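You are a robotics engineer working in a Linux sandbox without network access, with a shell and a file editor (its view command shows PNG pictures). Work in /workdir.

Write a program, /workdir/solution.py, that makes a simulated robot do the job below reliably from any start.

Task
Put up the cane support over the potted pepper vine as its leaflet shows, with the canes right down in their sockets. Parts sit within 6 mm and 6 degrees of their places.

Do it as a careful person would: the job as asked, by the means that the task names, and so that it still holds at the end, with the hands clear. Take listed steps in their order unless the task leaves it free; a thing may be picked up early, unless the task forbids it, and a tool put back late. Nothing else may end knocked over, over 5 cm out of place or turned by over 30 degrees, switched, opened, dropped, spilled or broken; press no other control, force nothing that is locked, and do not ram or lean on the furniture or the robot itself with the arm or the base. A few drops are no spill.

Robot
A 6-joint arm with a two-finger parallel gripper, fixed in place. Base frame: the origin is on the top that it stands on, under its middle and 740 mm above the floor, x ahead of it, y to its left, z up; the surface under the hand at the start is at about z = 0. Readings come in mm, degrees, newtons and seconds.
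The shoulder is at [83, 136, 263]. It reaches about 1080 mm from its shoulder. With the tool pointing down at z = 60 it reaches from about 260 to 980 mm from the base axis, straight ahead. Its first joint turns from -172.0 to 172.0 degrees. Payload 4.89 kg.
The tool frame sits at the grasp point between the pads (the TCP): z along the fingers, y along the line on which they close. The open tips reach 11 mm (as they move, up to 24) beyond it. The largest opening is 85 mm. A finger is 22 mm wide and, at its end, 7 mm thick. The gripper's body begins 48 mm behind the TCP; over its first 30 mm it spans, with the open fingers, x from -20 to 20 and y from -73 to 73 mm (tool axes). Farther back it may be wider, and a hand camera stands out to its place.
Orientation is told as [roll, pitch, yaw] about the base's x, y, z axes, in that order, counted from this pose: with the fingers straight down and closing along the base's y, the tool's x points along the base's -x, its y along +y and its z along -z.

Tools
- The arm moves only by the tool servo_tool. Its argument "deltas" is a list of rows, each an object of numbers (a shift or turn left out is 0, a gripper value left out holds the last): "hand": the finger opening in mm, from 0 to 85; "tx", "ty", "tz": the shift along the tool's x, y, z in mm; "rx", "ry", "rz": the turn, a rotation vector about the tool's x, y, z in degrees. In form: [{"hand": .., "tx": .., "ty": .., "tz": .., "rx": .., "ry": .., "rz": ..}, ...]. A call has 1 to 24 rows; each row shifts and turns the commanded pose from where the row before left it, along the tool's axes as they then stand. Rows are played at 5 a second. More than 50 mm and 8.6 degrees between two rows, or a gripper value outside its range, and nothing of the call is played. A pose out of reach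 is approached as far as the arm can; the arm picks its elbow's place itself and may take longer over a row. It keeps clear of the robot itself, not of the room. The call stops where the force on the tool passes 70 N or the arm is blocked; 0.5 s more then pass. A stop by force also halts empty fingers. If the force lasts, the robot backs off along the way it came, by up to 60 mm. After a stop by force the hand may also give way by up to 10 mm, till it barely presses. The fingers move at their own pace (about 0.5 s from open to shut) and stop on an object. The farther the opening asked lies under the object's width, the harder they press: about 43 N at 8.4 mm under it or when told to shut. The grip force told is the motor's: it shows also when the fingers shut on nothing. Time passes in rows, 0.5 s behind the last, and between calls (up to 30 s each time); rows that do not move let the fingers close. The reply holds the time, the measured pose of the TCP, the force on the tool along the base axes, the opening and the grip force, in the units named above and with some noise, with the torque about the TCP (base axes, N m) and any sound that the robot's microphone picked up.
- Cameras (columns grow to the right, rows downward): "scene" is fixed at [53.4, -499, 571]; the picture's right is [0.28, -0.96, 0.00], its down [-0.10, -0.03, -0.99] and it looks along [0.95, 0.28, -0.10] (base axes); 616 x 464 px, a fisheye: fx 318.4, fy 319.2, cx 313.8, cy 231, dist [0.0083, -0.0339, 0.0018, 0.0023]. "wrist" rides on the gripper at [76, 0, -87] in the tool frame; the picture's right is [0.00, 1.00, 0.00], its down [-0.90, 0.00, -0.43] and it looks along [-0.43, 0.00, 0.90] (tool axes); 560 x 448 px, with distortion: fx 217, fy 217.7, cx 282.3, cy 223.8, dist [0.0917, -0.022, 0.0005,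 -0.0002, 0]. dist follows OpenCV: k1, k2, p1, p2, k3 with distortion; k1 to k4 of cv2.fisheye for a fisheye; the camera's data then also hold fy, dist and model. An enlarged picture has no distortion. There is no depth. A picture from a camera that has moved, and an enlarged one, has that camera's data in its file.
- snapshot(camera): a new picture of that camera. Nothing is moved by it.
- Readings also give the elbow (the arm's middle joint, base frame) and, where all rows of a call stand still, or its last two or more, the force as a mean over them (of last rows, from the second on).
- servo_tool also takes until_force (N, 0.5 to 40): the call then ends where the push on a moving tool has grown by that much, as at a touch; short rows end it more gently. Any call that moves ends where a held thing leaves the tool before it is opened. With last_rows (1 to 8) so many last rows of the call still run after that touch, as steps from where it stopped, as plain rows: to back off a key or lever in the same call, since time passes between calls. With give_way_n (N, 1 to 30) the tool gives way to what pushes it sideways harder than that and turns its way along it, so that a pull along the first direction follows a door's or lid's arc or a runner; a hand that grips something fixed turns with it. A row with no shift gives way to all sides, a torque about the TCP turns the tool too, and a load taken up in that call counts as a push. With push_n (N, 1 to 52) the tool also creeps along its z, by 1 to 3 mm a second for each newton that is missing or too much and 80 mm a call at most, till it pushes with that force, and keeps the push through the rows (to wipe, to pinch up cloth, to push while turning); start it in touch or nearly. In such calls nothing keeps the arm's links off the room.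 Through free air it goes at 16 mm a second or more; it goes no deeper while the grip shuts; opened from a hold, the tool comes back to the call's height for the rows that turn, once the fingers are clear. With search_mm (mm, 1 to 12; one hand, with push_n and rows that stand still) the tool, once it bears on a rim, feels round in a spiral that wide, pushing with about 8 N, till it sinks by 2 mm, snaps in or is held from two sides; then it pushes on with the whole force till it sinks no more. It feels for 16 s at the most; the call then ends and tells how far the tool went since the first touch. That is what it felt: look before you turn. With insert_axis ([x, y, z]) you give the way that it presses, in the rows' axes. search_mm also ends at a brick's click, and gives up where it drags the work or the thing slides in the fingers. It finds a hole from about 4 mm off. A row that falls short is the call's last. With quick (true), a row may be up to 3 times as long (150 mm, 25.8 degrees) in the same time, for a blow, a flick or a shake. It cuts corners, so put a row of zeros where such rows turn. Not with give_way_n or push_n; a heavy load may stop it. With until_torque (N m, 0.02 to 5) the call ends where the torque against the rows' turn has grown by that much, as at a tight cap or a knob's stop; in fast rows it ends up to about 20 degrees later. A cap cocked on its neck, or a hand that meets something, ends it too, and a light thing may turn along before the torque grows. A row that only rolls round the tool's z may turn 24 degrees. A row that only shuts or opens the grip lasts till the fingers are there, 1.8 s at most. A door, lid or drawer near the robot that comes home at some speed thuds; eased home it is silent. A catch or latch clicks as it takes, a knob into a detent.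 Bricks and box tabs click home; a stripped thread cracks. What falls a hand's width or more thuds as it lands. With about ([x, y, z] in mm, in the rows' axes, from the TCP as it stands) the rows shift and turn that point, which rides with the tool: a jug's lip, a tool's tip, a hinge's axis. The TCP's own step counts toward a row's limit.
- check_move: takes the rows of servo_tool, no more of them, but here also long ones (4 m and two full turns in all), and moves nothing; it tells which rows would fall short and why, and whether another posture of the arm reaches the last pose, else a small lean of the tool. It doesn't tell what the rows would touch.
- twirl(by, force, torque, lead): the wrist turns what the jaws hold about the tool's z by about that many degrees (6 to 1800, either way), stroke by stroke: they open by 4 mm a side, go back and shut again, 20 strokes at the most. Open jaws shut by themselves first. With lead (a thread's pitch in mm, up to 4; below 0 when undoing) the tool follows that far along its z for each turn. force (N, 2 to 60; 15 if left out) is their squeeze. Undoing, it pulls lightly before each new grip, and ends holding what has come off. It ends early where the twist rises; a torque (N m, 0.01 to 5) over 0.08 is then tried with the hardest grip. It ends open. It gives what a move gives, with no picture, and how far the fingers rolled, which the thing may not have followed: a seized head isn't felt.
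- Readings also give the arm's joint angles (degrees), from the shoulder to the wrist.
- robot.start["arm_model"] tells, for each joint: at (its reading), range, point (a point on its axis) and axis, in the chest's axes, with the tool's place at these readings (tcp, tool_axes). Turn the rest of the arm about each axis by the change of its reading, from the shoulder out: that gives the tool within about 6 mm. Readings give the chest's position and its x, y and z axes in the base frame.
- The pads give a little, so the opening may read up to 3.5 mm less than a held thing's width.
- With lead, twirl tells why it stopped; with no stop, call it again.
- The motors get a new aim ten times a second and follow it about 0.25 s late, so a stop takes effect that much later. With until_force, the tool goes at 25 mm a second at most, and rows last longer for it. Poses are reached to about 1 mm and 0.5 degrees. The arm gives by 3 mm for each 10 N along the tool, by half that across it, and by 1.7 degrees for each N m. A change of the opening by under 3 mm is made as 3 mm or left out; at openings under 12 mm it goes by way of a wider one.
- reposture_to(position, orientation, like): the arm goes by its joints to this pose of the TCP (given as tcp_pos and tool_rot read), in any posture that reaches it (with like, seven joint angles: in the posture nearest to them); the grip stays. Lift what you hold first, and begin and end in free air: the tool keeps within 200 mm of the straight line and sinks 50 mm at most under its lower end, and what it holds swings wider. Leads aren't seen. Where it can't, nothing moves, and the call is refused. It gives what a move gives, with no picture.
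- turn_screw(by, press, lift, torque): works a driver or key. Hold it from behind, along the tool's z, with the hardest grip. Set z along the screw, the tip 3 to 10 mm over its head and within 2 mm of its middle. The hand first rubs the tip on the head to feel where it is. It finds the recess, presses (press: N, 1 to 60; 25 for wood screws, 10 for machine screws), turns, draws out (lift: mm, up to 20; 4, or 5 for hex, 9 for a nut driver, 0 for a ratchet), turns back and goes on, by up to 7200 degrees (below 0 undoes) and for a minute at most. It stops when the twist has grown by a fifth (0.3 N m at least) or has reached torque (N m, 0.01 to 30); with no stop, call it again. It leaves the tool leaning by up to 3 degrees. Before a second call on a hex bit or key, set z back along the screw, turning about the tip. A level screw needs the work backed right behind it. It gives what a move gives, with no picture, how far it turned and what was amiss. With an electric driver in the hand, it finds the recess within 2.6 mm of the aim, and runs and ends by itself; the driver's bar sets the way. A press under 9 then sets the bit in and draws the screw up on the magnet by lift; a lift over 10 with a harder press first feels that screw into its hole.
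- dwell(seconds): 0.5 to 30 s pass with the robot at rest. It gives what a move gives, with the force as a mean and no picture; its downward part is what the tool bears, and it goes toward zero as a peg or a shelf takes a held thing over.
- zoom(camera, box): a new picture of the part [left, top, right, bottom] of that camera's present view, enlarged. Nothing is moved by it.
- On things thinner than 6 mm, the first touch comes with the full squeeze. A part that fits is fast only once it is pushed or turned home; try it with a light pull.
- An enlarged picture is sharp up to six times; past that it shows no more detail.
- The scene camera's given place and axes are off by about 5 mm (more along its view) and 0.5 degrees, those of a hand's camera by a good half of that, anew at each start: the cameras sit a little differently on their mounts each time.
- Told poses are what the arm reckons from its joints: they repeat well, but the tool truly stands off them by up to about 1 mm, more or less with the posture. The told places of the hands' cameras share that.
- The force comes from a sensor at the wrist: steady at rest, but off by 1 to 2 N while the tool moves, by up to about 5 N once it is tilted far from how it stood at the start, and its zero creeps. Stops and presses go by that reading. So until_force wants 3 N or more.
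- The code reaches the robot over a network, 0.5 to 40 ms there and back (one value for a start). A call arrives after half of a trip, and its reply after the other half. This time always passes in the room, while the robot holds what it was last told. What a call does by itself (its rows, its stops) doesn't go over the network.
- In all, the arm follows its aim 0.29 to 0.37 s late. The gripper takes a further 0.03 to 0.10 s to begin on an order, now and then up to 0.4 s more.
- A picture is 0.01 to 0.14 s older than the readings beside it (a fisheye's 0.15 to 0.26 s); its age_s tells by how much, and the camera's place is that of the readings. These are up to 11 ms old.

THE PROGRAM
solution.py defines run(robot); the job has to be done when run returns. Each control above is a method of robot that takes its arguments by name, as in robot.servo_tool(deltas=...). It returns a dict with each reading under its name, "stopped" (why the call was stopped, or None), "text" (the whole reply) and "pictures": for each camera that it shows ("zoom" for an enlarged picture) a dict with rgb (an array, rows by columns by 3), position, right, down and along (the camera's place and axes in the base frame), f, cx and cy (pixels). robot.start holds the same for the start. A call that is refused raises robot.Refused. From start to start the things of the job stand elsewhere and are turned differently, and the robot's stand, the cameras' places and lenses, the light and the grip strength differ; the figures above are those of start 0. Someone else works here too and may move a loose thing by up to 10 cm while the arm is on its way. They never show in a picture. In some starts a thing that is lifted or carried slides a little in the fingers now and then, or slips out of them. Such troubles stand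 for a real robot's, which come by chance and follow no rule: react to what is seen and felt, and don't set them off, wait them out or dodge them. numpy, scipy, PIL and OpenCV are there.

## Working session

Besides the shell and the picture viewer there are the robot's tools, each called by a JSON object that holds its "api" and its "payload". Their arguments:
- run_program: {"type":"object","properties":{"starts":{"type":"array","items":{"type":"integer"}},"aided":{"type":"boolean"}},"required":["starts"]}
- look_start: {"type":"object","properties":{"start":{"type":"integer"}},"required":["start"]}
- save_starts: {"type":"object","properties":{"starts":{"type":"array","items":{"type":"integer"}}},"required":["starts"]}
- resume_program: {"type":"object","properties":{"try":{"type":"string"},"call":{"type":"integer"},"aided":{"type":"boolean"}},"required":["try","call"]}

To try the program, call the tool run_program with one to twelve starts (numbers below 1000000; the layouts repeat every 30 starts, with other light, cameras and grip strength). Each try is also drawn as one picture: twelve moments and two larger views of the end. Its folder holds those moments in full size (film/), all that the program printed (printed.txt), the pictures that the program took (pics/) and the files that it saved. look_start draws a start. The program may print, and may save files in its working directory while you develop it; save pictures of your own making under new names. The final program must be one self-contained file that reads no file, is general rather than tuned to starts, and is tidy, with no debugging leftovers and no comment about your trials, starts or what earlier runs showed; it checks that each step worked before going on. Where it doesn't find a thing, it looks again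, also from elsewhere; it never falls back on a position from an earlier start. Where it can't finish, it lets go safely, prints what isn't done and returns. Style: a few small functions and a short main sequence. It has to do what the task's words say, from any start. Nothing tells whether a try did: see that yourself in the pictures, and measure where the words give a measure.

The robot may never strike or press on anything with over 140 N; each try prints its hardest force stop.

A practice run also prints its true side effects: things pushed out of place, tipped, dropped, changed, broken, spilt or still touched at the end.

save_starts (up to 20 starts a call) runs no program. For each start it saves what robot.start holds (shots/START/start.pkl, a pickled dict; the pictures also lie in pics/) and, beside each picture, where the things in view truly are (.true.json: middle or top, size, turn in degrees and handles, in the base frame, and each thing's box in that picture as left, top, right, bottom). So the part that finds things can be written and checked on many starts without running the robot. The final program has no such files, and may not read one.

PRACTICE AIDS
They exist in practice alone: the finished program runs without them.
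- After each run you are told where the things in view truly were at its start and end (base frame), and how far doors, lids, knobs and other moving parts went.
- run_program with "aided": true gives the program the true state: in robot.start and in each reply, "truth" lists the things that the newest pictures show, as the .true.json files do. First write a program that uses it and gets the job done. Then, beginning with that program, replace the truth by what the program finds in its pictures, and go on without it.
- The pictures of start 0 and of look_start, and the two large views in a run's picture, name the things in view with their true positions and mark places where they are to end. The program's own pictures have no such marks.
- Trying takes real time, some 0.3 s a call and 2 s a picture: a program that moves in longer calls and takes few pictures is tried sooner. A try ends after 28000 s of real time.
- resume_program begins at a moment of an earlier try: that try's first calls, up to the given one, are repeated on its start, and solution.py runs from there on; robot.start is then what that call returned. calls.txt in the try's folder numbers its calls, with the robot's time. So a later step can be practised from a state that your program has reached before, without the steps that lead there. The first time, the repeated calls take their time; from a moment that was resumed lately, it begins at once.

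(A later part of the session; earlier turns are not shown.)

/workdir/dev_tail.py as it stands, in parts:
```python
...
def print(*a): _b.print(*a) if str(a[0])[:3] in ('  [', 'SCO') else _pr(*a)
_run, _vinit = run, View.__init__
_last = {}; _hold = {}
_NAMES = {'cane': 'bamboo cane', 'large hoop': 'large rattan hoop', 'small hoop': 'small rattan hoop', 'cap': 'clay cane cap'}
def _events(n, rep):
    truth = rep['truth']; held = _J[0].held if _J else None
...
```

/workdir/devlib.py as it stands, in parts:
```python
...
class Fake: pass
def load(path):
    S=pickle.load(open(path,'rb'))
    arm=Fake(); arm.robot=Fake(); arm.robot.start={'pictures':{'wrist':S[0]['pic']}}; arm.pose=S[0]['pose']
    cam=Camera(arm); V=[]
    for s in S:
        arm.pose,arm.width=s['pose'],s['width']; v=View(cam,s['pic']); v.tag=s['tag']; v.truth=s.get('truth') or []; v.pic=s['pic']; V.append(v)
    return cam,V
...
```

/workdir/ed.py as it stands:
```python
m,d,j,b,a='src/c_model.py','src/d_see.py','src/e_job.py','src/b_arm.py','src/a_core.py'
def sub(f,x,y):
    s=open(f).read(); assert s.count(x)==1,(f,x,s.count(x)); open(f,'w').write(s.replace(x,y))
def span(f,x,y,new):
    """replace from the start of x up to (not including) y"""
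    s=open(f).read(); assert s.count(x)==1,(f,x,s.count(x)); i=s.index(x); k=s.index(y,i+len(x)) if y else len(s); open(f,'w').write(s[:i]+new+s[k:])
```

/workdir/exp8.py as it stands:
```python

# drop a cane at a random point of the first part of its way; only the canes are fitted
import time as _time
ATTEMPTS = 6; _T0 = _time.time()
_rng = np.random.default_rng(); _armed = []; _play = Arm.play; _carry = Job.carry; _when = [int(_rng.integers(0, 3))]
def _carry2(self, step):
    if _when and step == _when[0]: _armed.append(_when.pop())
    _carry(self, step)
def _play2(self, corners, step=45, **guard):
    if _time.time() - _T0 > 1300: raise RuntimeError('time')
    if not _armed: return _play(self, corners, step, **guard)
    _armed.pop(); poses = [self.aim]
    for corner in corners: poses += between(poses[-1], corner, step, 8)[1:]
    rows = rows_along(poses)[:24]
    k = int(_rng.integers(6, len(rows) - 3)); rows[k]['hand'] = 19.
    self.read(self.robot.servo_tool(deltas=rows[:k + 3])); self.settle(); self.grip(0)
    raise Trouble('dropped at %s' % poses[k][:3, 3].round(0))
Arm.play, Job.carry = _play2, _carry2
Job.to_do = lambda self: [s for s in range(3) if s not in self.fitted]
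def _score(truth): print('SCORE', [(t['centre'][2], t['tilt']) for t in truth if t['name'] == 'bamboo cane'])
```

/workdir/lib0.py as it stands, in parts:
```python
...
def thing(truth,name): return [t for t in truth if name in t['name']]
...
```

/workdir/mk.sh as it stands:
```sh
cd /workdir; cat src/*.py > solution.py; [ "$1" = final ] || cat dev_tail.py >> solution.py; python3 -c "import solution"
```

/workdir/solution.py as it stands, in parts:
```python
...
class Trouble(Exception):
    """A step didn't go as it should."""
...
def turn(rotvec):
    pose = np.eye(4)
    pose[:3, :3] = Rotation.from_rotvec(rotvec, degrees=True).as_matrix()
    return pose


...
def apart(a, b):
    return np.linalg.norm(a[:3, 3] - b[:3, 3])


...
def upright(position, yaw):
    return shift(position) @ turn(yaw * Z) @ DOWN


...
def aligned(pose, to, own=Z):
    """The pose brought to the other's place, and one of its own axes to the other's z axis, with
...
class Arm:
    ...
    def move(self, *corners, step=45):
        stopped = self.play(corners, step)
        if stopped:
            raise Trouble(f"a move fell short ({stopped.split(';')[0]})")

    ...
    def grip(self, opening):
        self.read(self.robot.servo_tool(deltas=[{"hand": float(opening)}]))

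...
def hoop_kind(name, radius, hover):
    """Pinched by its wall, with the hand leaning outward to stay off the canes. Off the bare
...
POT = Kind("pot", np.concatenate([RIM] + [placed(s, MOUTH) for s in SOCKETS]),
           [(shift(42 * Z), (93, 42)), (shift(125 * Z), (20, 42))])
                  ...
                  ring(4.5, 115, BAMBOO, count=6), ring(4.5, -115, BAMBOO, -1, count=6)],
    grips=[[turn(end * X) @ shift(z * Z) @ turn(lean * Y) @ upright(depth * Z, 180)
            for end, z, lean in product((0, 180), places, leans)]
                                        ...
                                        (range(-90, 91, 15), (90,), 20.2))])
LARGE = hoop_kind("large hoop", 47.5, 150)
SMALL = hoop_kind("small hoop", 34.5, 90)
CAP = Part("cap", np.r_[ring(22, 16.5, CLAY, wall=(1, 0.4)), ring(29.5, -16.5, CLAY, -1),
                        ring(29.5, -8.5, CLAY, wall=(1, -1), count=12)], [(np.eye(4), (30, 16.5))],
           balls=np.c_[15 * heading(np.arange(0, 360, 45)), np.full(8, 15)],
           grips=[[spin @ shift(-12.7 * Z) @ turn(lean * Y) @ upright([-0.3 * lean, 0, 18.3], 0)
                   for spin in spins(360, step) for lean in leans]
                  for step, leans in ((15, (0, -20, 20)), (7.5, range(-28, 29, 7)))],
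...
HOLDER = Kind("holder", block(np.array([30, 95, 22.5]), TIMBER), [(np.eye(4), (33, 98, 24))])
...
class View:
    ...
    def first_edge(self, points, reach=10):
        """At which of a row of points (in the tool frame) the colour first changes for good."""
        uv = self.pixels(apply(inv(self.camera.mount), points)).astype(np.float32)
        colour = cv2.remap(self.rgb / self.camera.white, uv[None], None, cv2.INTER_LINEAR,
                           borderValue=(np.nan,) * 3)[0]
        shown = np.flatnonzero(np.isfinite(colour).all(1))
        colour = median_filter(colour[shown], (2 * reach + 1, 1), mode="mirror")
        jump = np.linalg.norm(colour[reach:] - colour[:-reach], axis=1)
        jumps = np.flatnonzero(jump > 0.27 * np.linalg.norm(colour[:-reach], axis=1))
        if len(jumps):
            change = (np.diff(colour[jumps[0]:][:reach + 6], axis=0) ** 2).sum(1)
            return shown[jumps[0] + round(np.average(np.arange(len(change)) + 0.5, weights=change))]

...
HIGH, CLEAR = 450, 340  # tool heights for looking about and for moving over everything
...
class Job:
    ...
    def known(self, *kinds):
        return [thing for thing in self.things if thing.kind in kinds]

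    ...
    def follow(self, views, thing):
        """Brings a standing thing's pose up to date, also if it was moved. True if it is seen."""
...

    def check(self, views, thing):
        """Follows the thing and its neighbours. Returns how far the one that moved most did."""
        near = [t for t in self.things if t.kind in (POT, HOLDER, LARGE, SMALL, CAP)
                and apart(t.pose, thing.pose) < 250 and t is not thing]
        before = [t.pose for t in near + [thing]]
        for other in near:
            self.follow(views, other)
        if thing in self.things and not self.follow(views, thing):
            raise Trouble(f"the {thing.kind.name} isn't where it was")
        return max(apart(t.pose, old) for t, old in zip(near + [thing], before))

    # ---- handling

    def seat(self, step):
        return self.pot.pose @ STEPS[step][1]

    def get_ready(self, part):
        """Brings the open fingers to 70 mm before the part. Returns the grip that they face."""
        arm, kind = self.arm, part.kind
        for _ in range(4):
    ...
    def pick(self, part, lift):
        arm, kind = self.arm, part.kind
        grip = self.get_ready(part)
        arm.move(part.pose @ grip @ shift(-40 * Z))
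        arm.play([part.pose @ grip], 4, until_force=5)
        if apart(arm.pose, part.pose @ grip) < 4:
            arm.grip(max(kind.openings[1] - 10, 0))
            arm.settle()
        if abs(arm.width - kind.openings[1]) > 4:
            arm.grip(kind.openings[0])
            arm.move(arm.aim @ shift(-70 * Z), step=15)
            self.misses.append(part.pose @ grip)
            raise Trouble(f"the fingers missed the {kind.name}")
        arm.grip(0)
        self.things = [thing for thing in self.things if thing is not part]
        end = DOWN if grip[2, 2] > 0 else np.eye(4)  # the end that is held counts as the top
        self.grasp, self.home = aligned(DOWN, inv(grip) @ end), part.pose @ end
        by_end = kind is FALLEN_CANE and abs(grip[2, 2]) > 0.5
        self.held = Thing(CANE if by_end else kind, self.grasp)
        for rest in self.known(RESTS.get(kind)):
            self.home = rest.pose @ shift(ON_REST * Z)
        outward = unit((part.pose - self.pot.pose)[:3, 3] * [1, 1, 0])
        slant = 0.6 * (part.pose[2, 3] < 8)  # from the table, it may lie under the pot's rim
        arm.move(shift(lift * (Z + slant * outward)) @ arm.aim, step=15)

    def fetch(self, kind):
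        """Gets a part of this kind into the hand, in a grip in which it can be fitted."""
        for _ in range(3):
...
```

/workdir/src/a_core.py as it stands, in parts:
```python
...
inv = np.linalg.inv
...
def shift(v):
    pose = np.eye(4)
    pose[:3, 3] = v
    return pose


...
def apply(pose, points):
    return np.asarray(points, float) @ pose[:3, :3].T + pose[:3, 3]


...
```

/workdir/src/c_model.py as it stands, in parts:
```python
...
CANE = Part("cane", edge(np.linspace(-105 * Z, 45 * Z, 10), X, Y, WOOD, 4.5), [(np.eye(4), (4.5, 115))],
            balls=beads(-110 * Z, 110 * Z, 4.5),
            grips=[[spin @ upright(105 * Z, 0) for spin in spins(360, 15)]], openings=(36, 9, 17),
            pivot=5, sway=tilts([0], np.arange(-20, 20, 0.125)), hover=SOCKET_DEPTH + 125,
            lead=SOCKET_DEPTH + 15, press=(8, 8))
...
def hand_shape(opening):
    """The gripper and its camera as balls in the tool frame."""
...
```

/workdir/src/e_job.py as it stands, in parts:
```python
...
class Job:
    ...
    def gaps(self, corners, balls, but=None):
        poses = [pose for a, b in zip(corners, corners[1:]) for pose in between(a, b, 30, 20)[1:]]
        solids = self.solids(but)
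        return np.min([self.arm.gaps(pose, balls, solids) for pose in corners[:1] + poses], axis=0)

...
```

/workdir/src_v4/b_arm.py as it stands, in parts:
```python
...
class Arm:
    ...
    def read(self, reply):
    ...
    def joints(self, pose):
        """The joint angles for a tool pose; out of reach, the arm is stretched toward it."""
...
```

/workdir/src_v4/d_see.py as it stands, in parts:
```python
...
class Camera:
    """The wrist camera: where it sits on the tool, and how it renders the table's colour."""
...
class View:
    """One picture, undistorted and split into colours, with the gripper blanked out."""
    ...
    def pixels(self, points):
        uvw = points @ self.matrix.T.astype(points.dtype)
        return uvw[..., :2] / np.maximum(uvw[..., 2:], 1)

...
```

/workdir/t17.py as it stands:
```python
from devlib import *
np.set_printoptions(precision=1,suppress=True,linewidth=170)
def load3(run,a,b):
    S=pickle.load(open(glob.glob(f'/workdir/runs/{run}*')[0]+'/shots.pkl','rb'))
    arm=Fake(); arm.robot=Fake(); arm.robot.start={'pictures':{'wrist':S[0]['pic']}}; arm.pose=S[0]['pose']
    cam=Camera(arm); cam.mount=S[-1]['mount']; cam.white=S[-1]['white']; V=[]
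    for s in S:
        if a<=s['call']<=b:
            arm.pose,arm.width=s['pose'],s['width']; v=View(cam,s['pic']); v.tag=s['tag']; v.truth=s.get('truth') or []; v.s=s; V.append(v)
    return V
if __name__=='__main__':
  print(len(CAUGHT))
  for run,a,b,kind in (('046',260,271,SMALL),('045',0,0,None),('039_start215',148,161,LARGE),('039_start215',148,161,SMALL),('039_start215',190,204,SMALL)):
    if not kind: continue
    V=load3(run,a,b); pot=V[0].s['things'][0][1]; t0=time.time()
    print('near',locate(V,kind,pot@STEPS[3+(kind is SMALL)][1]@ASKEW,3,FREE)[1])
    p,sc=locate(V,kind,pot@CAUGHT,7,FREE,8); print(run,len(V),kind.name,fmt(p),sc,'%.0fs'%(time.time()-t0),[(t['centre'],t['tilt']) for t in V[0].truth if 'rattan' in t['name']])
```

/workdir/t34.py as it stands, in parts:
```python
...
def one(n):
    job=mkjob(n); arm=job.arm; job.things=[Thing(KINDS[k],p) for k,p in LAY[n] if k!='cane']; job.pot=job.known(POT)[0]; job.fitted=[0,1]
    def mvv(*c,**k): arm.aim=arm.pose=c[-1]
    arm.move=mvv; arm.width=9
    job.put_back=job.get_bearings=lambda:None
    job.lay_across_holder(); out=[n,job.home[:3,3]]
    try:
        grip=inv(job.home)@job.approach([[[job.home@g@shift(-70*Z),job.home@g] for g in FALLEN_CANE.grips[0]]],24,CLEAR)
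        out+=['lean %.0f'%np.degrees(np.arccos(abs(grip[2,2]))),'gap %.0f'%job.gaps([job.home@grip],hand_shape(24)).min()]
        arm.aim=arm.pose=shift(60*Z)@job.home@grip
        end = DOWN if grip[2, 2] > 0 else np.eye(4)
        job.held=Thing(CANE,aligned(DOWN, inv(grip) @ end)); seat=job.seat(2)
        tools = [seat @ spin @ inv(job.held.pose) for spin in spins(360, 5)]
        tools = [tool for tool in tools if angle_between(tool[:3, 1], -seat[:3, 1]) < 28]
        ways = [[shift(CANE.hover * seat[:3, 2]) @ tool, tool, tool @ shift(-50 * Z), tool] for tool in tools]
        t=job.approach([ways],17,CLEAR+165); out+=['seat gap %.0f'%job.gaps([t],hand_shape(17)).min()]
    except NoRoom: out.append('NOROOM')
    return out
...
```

View /workdir/pics/m1.png

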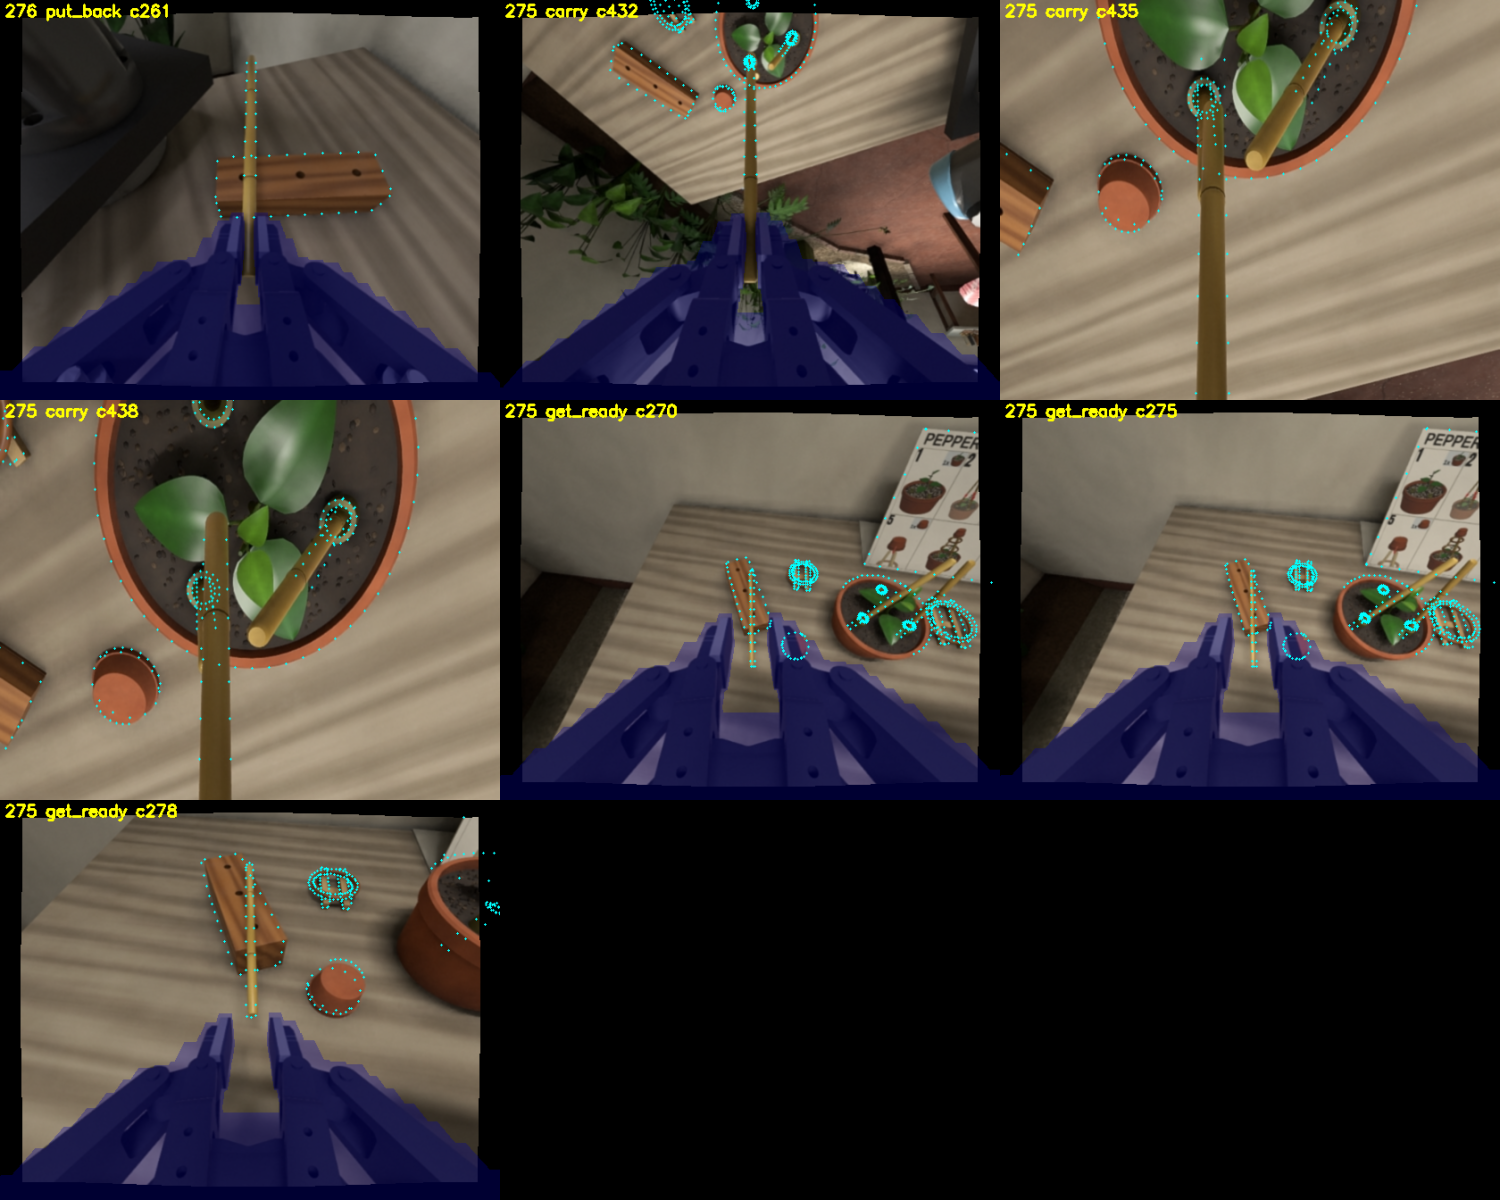

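```bash
cd /workdir && cat > t36.py <<'EOF'
# collect the colour profiles of all cane tip scans
from t17 import *
out=[]
for d in sorted(glob.glob('runs/05[0145]*')+glob.glob('runs/059*')+glob.glob('runs/06*')):
    try: S=pickle.load(open(d+'/shots.pkl','rb'))
    except Exception: continue
    arm=Fake(); arm.robot=Fake(); arm.robot.start={'pictures':{'wrist':S[0]['pic']}}; arm.pose=S[0]['pose']; cam=Camera(arm)
    for s in S[1:]:
        if s['tag']=='carry' and s['held'] and s['held'][0]=='cane' and s['truth']:
            cam.mount,cam.white=s['mount'],s['white']; arm.pose,arm.width=s['pose'],s['width']; v=View(cam,s['pic'])
            own, poses = shift(-5 * Z) @ s['grasp'], shift(5 * Z) @ CANE.sway
            pts=(poses @ own @ [-4.5, 0, -115, 1])[:, :3]
            uv = v.pixels(apply(inv(cam.mount), pts)).astype(np.float32)
            col = cv2.remap(v.rgb / cam.white, uv[None], None, cv2.INTER_LINEAR, borderValue=(np.nan,) * 3)[0]
            c=min((apply(inv(arm.pose),t['centre']) for t in s['truth'] if t['name']=='bamboo cane'),key=lambda p:np.linalg.norm(p-s['grasp'][:3,3]))
            ctr=(poses@own)[:,:3,3]; k=np.linalg.norm(ctr-c,axis=1).argmin()
            out.append((d[5:],s['call'],'dist' in s['pic'],abs(s['grasp'][0,2])>.2,k,col))
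pickle.dump(out,open('tips.pkl','wb')); print(len(out))
EOF
time python3 t36.py; cat > t37.py <<'EOF'
import pickle,numpy as np
from scipy.ndimage import median_filter
O=pickle.load(open('tips.pkl','rb'))
unit=lambda v:v/(np.linalg.norm(v,axis=-1,keepdims=True)+1e-12)
def fe(col,w,thr,reach=10):
    shown = np.flatnonzero(np.isfinite(col).all(1))
    c = median_filter(col[shown], (2 * reach + 1, 1), mode="mirror")
    a,b=c[:-reach],c[reach:]
    jump = np.linalg.norm(b-a, axis=1)/np.linalg.norm(a,axis=1)+w*np.linalg.norm(unit(b)-unit(a),axis=1)
    j=np.flatnonzero(jump>thr)
    if len(j):
        ch = (np.diff(c[j[0]:][:reach + 6], axis=0) ** 2).sum(1)
        return shown[j[0] + round(np.average(np.arange(len(ch)) + 0.5, weights=ch))]
    return -999
base=np.array([fe(o[5],0,.27) for o in O]); true=np.array([o[4] for o in O]); lean=np.array([o[3] for o in O]); whole=np.array([o[2] for o in O])
for w,thr in ((0,.27),(0,.33),(0,.4),(2,.4),(2,.45),(2,.5),(3,.45),(3,.5),(3,.55),(4,.55),(4,.6),(4,.7),(6,.7)):
    e=np.array([fe(o[5],w,thr) for o in O]); bad=np.abs(e-true)>12
    print(w,thr,'bad top whole/zoom',(bad&~lean&whole).sum(),(bad&~lean&~whole).sum(),'of',(~lean).sum(),'| lean',(bad&lean).sum(),'of',lean.sum(),'| changed >2:',((np.abs(e-base)>2)&~lean&~whole).sum())
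EOF
python3 t37.py
cat > t38.py <<'EOF'
exec(open('t34.py').read().split('with Pool')[0])
_plan=Job.plan; _cost=Job.cost
def plan(self,goal,height,then=()):
    r=_plan(self,goal,height,then)
    if not r and self.held and not hasattr(self,'said'):
        self.said=1; own=self.held.kind.balls; balls=np.r_[hand_shape(9), np.c_[apply(self.held.pose, own[:, :3]), own[:, 3]]]
        for lv in (0,340,505):
            route=self.arm.route(goal,lv); print(lv,self.gaps(route[:1],balls)[-1],self.gaps(route,balls),self.arm.joints(route[0]),self.arm.joints(goal))
    return r
Job.plan=plan
for n in (6,21,24): print(one(n))
EOF
python3 t38.py
```

```text
306
0 0.27 bad top whole/zoom 1 0 of 287 | lean 3 of 19 | changed >2: 0
0 0.33 bad top whole/zoom 2 0 of 287 | lean 5 of 19 | changed >2: 0
0 0.4 bad top whole/zoom 18 0 of 287 | lean 7 of 19 | changed >2: 0
2 0.4 bad top whole/zoom 0 0 of 287 | lean 0 of 19 | changed >2: 1
2 0.45 bad top whole/zoom 0 0 of 287 | lean 0 of 19 | changed >2: 1
2 0.5 bad top whole/zoom 0 0 of 287 | lean 2 of 19 | changed >2: 1
3 0.45 bad top whole/zoom 0 0 of 287 | lean 0 of 19 | changed >2: 1
3 0.5 bad top whole/zoom 0 0 of 287 | lean 0 of 19 | changed >2: 1
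3 0.55 bad top whole/zoom 0 0 of 287 | lean 0 of 19 | changed >2: 1
4 0.55 bad top whole/zoom 0 0 of 287 | lean 0 of 19 | changed >2: 1
4 0.6 bad top whole/zoom 0 0 of 287 | lean 0 of 19 | changed >2: 1
4 0.7 bad top whole/zoom 0 0 of 287 | lean 0 of 19 | changed >2: 1
6 0.7 bad top whole/zoom 0 0 of 287 | lean 0 of 19 | changed >2: 1
0 67.98712356416263 [ 92.  11. 128.  67.  68. 273. 300.  58. 262. 243. 102. 280. 259. 237. 243.  38.  23.  68.] [-56.  16. 132.  95.  84.   4.] [ -48.   -5.   87.   71.   67. -128.]
340 -17.61954640097656 [113.  11. 125. 171. 107. 273. 300. 132. 314. 318. 240. 348. 323. 315. 327.  45.  29. -33.] [-56.  -7. 115.  54.  84.   4.] [ -48.   -5.   87.   71.   67. -128.]
505 -11.23313828486399 [113.  11. 126. 201. 121. 273. 300. 132. 314. 329. 276. 348. 324. 329. 342.  47.  36. -22.] [-56.  -9.  92.  30.  84.   4.] [ -48.   -5.   87.   71.   67. -128.]
[6, array([250.,  22.,  50.]), 'lean 36', 'gap 11', 'NOROOM']
0 26.86678647908832 [ 69.  11. 111.  16.  60. 204.  30.  48. 249. 131. 187. 310. 270. 132. 124.  38.  43.  -5.] [  -2.   34.  148.  202.  141. -115.] [-66.   5.  81.  89. 115.  94.]
340 26.866786479088518 [113.  11.  94. 174. 115. 259.  94. 233. 306. 290. 258. 345. 322. 291. 293.  43.  47.  -5.] [  -2.  -13.  139.  145.  141. -115.] [-66.   5.  81.  89. 115.  94.]
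505 26.86678647908832 [113.  11.  92. 208. 126. 259. 112. 233. 306. 312. 306. 345. 322. 312. 318.  47.  47.  -5.] [  -2.  -23.  119.  116.  141. -115.] [-66.   5.  81.  89. 115.  94.]
[21, array([ 449., -165.,   50.]), 'lean 36', 'gap 11', 'NOROOM']
0 25.018715297003723 [ 74.  11. 114.   2.  54. 141.  30.  52. 259.  69. 116. 302. 262.  79.  86.  34.  42.  -9.] [ -10.   31.  146.  191.  143. -106.] [-64.   7.  77.  84. 116. 102.]
340 25.018715297003666 [113.  11. 108. 174. 114. 221.  88. 223. 313. 237. 258. 346. 323. 243. 246.  40.  47.  -9.] [ -10.  -12.  136.  137.  143. -106.] [-64.   7.  77.  84. 116. 102.]
505 25.018715297003723 [113.  11. 108. 208. 126. 225. 105. 239. 313. 280. 281. 346. 323. 289. 295.  45.  47.  -9.] [ -10.  -21.  116.  108.  143. -106.] [-64.   7.  77.  84. 116. 102.]
[24, array([ 412., -223.,   49.]), 'lean 36', 'gap 11', 'NOROOM']
real	0m11.733s
user	0m8.872s
sys	0m2.444s
```

```bash
cd /workdir && cat > e18.py <<'EOF'
from ed import *
span(d, '        jump = np.linalg.norm(colour[reach:]', '        if len(jumps):', '''        before, after = colour[:-reach], colour[reach:]
        step, level, hue = np.linalg.norm([after - before, before, unit(after) - unit(before)], axis=2)
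        jumps = np.flatnonzero(step + 3 * hue * level > 0.5 * level)
''')
span(m, '    grips=[[turn(end * X) @ shift(z * Z)', 'LARGE = hoop_kind(', '''    grips=[[turn(end * X) @ shift([-depth, 0, z]) @ turn(lean * Y) @ upright([11, 0, 24.2], 180)
            for end, z, lean in product((0, 180), places, leans)]
           for depth, places, leans in ((17, [85], (12, 26, 36)), (4, range(-90, 121, 15), [90]),
                                        (4, [105], (70, 55)))])
''')
sub(j, 'abs(grip[2, 2]) > 0.5', 'abs(grip[2, 2]) > 0.7')
sub(j, '''        arm.move(shift(lift * (Z + slant * outward)) @ arm.aim, step=15)
''', '''        arm.move(shift(lift * (Z + slant * outward)) @ arm.aim, step=15)
        if by_end:  # so that its far end doesn't swing round against the arm
            arm.move(aligned(arm.aim, upright([*arm.aim[:2, 3], CLEAR], 0)))
''')
span(j, '    def check(self, views, thing):', '    # ---- handling', '''    def check(self, views, thing):
        """Follows the thing and its neighbours. Returns how far it moved, or they by a third."""
        near = {t: t.pose for t in self.known(POT, HOLDER, LARGE, SMALL, CAP)
                if apart(t.pose, thing.pose) < 250 and t is not thing}
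        before = thing.pose
        for other in near:
            self.follow(views, other)
        if thing in self.things and not self.follow(views, thing):
            raise Trouble(f"the {thing.kind.name} isn't where it was")
        return max([apart(thing.pose, before)] + [apart(t.pose, old) / 3 for t, old in near.items()])

''')
EOF
python3 e18.py && sed -i 's/arm.aim=arm.pose=shift(60\*Z)@job.home@grip/arm.aim=arm.pose=aligned(job.home@grip,upright([*(job.home@grip)[:2,3],CLEAR],0)); out+=["up %.0f"%job.gaps([shift(60*Z)@job.home@grip,arm.aim],hand_shape(9)).min(), all(map(arm.reaches,between(shift(60*Z)@job.home@grip,arm.aim,30,10)))]/' t34.py && python3 t34.py | awk '{printf "%s | ", $0} END {print ""}' | sed 's/\[[^]]*\]//g'; sh mk.sh && cat exp8.py >> solution.py
```

```text
0  lean 36 gap 11 up 11 True seat gap 11 | 1  lean 36 gap 11 up 11 True seat gap 11 | 2  lean 36 gap 11 up 11 True seat gap 11 | 3  lean 36 gap 11 up 11 True seat gap 11 | 4  lean 36 gap 11 up 11 True seat gap 11 | 5  lean 36 gap 11 up 11 True seat gap 11 | 6  lean 36 gap 11 up 11 True seat gap 11 | 7  lean 26 gap 11 up 11 True seat gap 7 | 8  lean 36 gap 11 up 11 True seat gap 11 | 9  lean 36 gap 11 up 11 True seat gap 11 | 10  lean 36 gap 11 up 11 True seat gap 11 | 11  lean 36 gap 11 up 11 True seat gap 11 | 12  lean 36 gap 11 up 11 True seat gap 11 | 13  lean 36 gap 11 up 11 True seat gap 11 | 14  lean 36 gap 11 up 11 True seat gap 11 | 15  lean 36 gap 11 up 11 True seat gap 11 | 16  lean 36 gap 11 up 11 True seat gap 11 | 17  lean 36 gap 11 up 11 True seat gap 11 | 18  lean 36 gap 11 up 11 True seat gap 11 | 19  lean 36 gap 11 up 11 True seat gap 11 | 20  lean 36 gap 11 up 11 True seat gap 11 | 21  lean 36 gap 11 up 11 True seat gap 11 | 22  lean 36 gap 11 up 11 True seat gap 11 |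 23  lean 36 gap 11 up 11 True seat gap 11 | 24  lean 36 gap 11 up 11 True seat gap 11 | 25  lean 36 gap 11 up 11 True seat gap 11 | 26  lean 36 gap 11 up 11 True seat gap 11 | 27  lean 36 gap 11 up 11 True seat gap 11 | 28  lean 36 gap 11 up 11 True seat gap 11 | 29  lean 36 gap 11 up 11 True seat gap 11 | 
```

```bash
cd /workdir && ls && wc -l src/*.py dev_tail.py exp8.py solution.py && cat mk.sh && cat exp8.py
```

```text
ch_t.py
core_t.py
dev_survey.py
dev_tail.py
devlib.py
e1.py
e10.py
e11.py
e12.py
e13.py
e14.py
e15.py
e16.py
e17.py
e18.py
e2.py
e3.py
e4.py
e5.py
e6.py
e7.py
e8.py
e9.py
ed.py
exp1.py
exp2.py
exp3.py
exp4.py
exp5.py
exp6.py
exp7.py
exp8.py
fitlib.py
gv.py
layouts.pkl
lean.py
lg.py
lib0.py
meas1.py
meas2.py
mk.sh
mk_rel.sh
mont.py
ortho_t.py
pics
runs
sh.py
shots
solution.py
src
src_v1
src_v2
src_v3
src_v4
start0
sv.py
sv2.py
t1.py
t10.py
t11.py
t12.py
t13.py
t14.py
t15.py
t16.py
t17.py
t18.py
t19.py
t2.py
t20.py
t21.py
t22.py
t23.py
t24.py
t25.py
t26.py
t27.py
t28.py
t29.py
t3.py
t30.py
t31.py
t32.py
t33.py
t34.py
t35.py
t36.py
t37.py
t38.py
t4.py
t5.py
t6.py
t7.py
t8.py
t9.py
tips.pkl
tr.py
   120 src/a_core.py
   132 src/b_arm.py
   153 src/c_model.py
   185 src/d_see.py
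   499 src/e_job.py
   103 dev_tail.py
    20 exp8.py
  1212 solution.py
  2424 total
cd /workdir; cat src/*.py > solution.py; [ "$1" = final ] || cat dev_tail.py >> solution.py; python3 -c "import solution"

# drop a cane at a random point of the first part of its way; only the canes are fitted
import time as _time
ATTEMPTS = 6; _T0 = _time.time()
_rng = np.random.default_rng(); _armed = []; _play = Arm.play; _carry = Job.carry; _when = [int(_rng.integers(0, 3))]
def _carry2(self, step):
    if _when and step == _when[0]: _armed.append(_when.pop())
    _carry(self, step)
def _play2(self, corners, step=45, **guard):
    if _time.time() - _T0 > 1300: raise RuntimeError('time')
    if not _armed: return _play(self, corners, step, **guard)
    _armed.pop(); poses = [self.aim]
    for corner in corners: poses += between(poses[-1], corner, step, 8)[1:]
    rows = rows_along(poses)[:24]
    k = int(_rng.integers(6, len(rows) - 3)); rows[k]['hand'] = 19.
    self.read(self.robot.servo_tool(deltas=rows[:k + 3])); self.settle(); self.grip(0)
    raise Trouble('dropped at %s' % poses[k][:3, 3].round(0))
Arm.play, Job.carry = _play2, _carry2
Job.to_do = lambda self: [s for s in range(3) if s not in self.fitted]
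def _score(truth): print('SCORE', [(t['centre'][2], t['tilt']) for t in truth if t['name'] == 'bamboo cane'])
```

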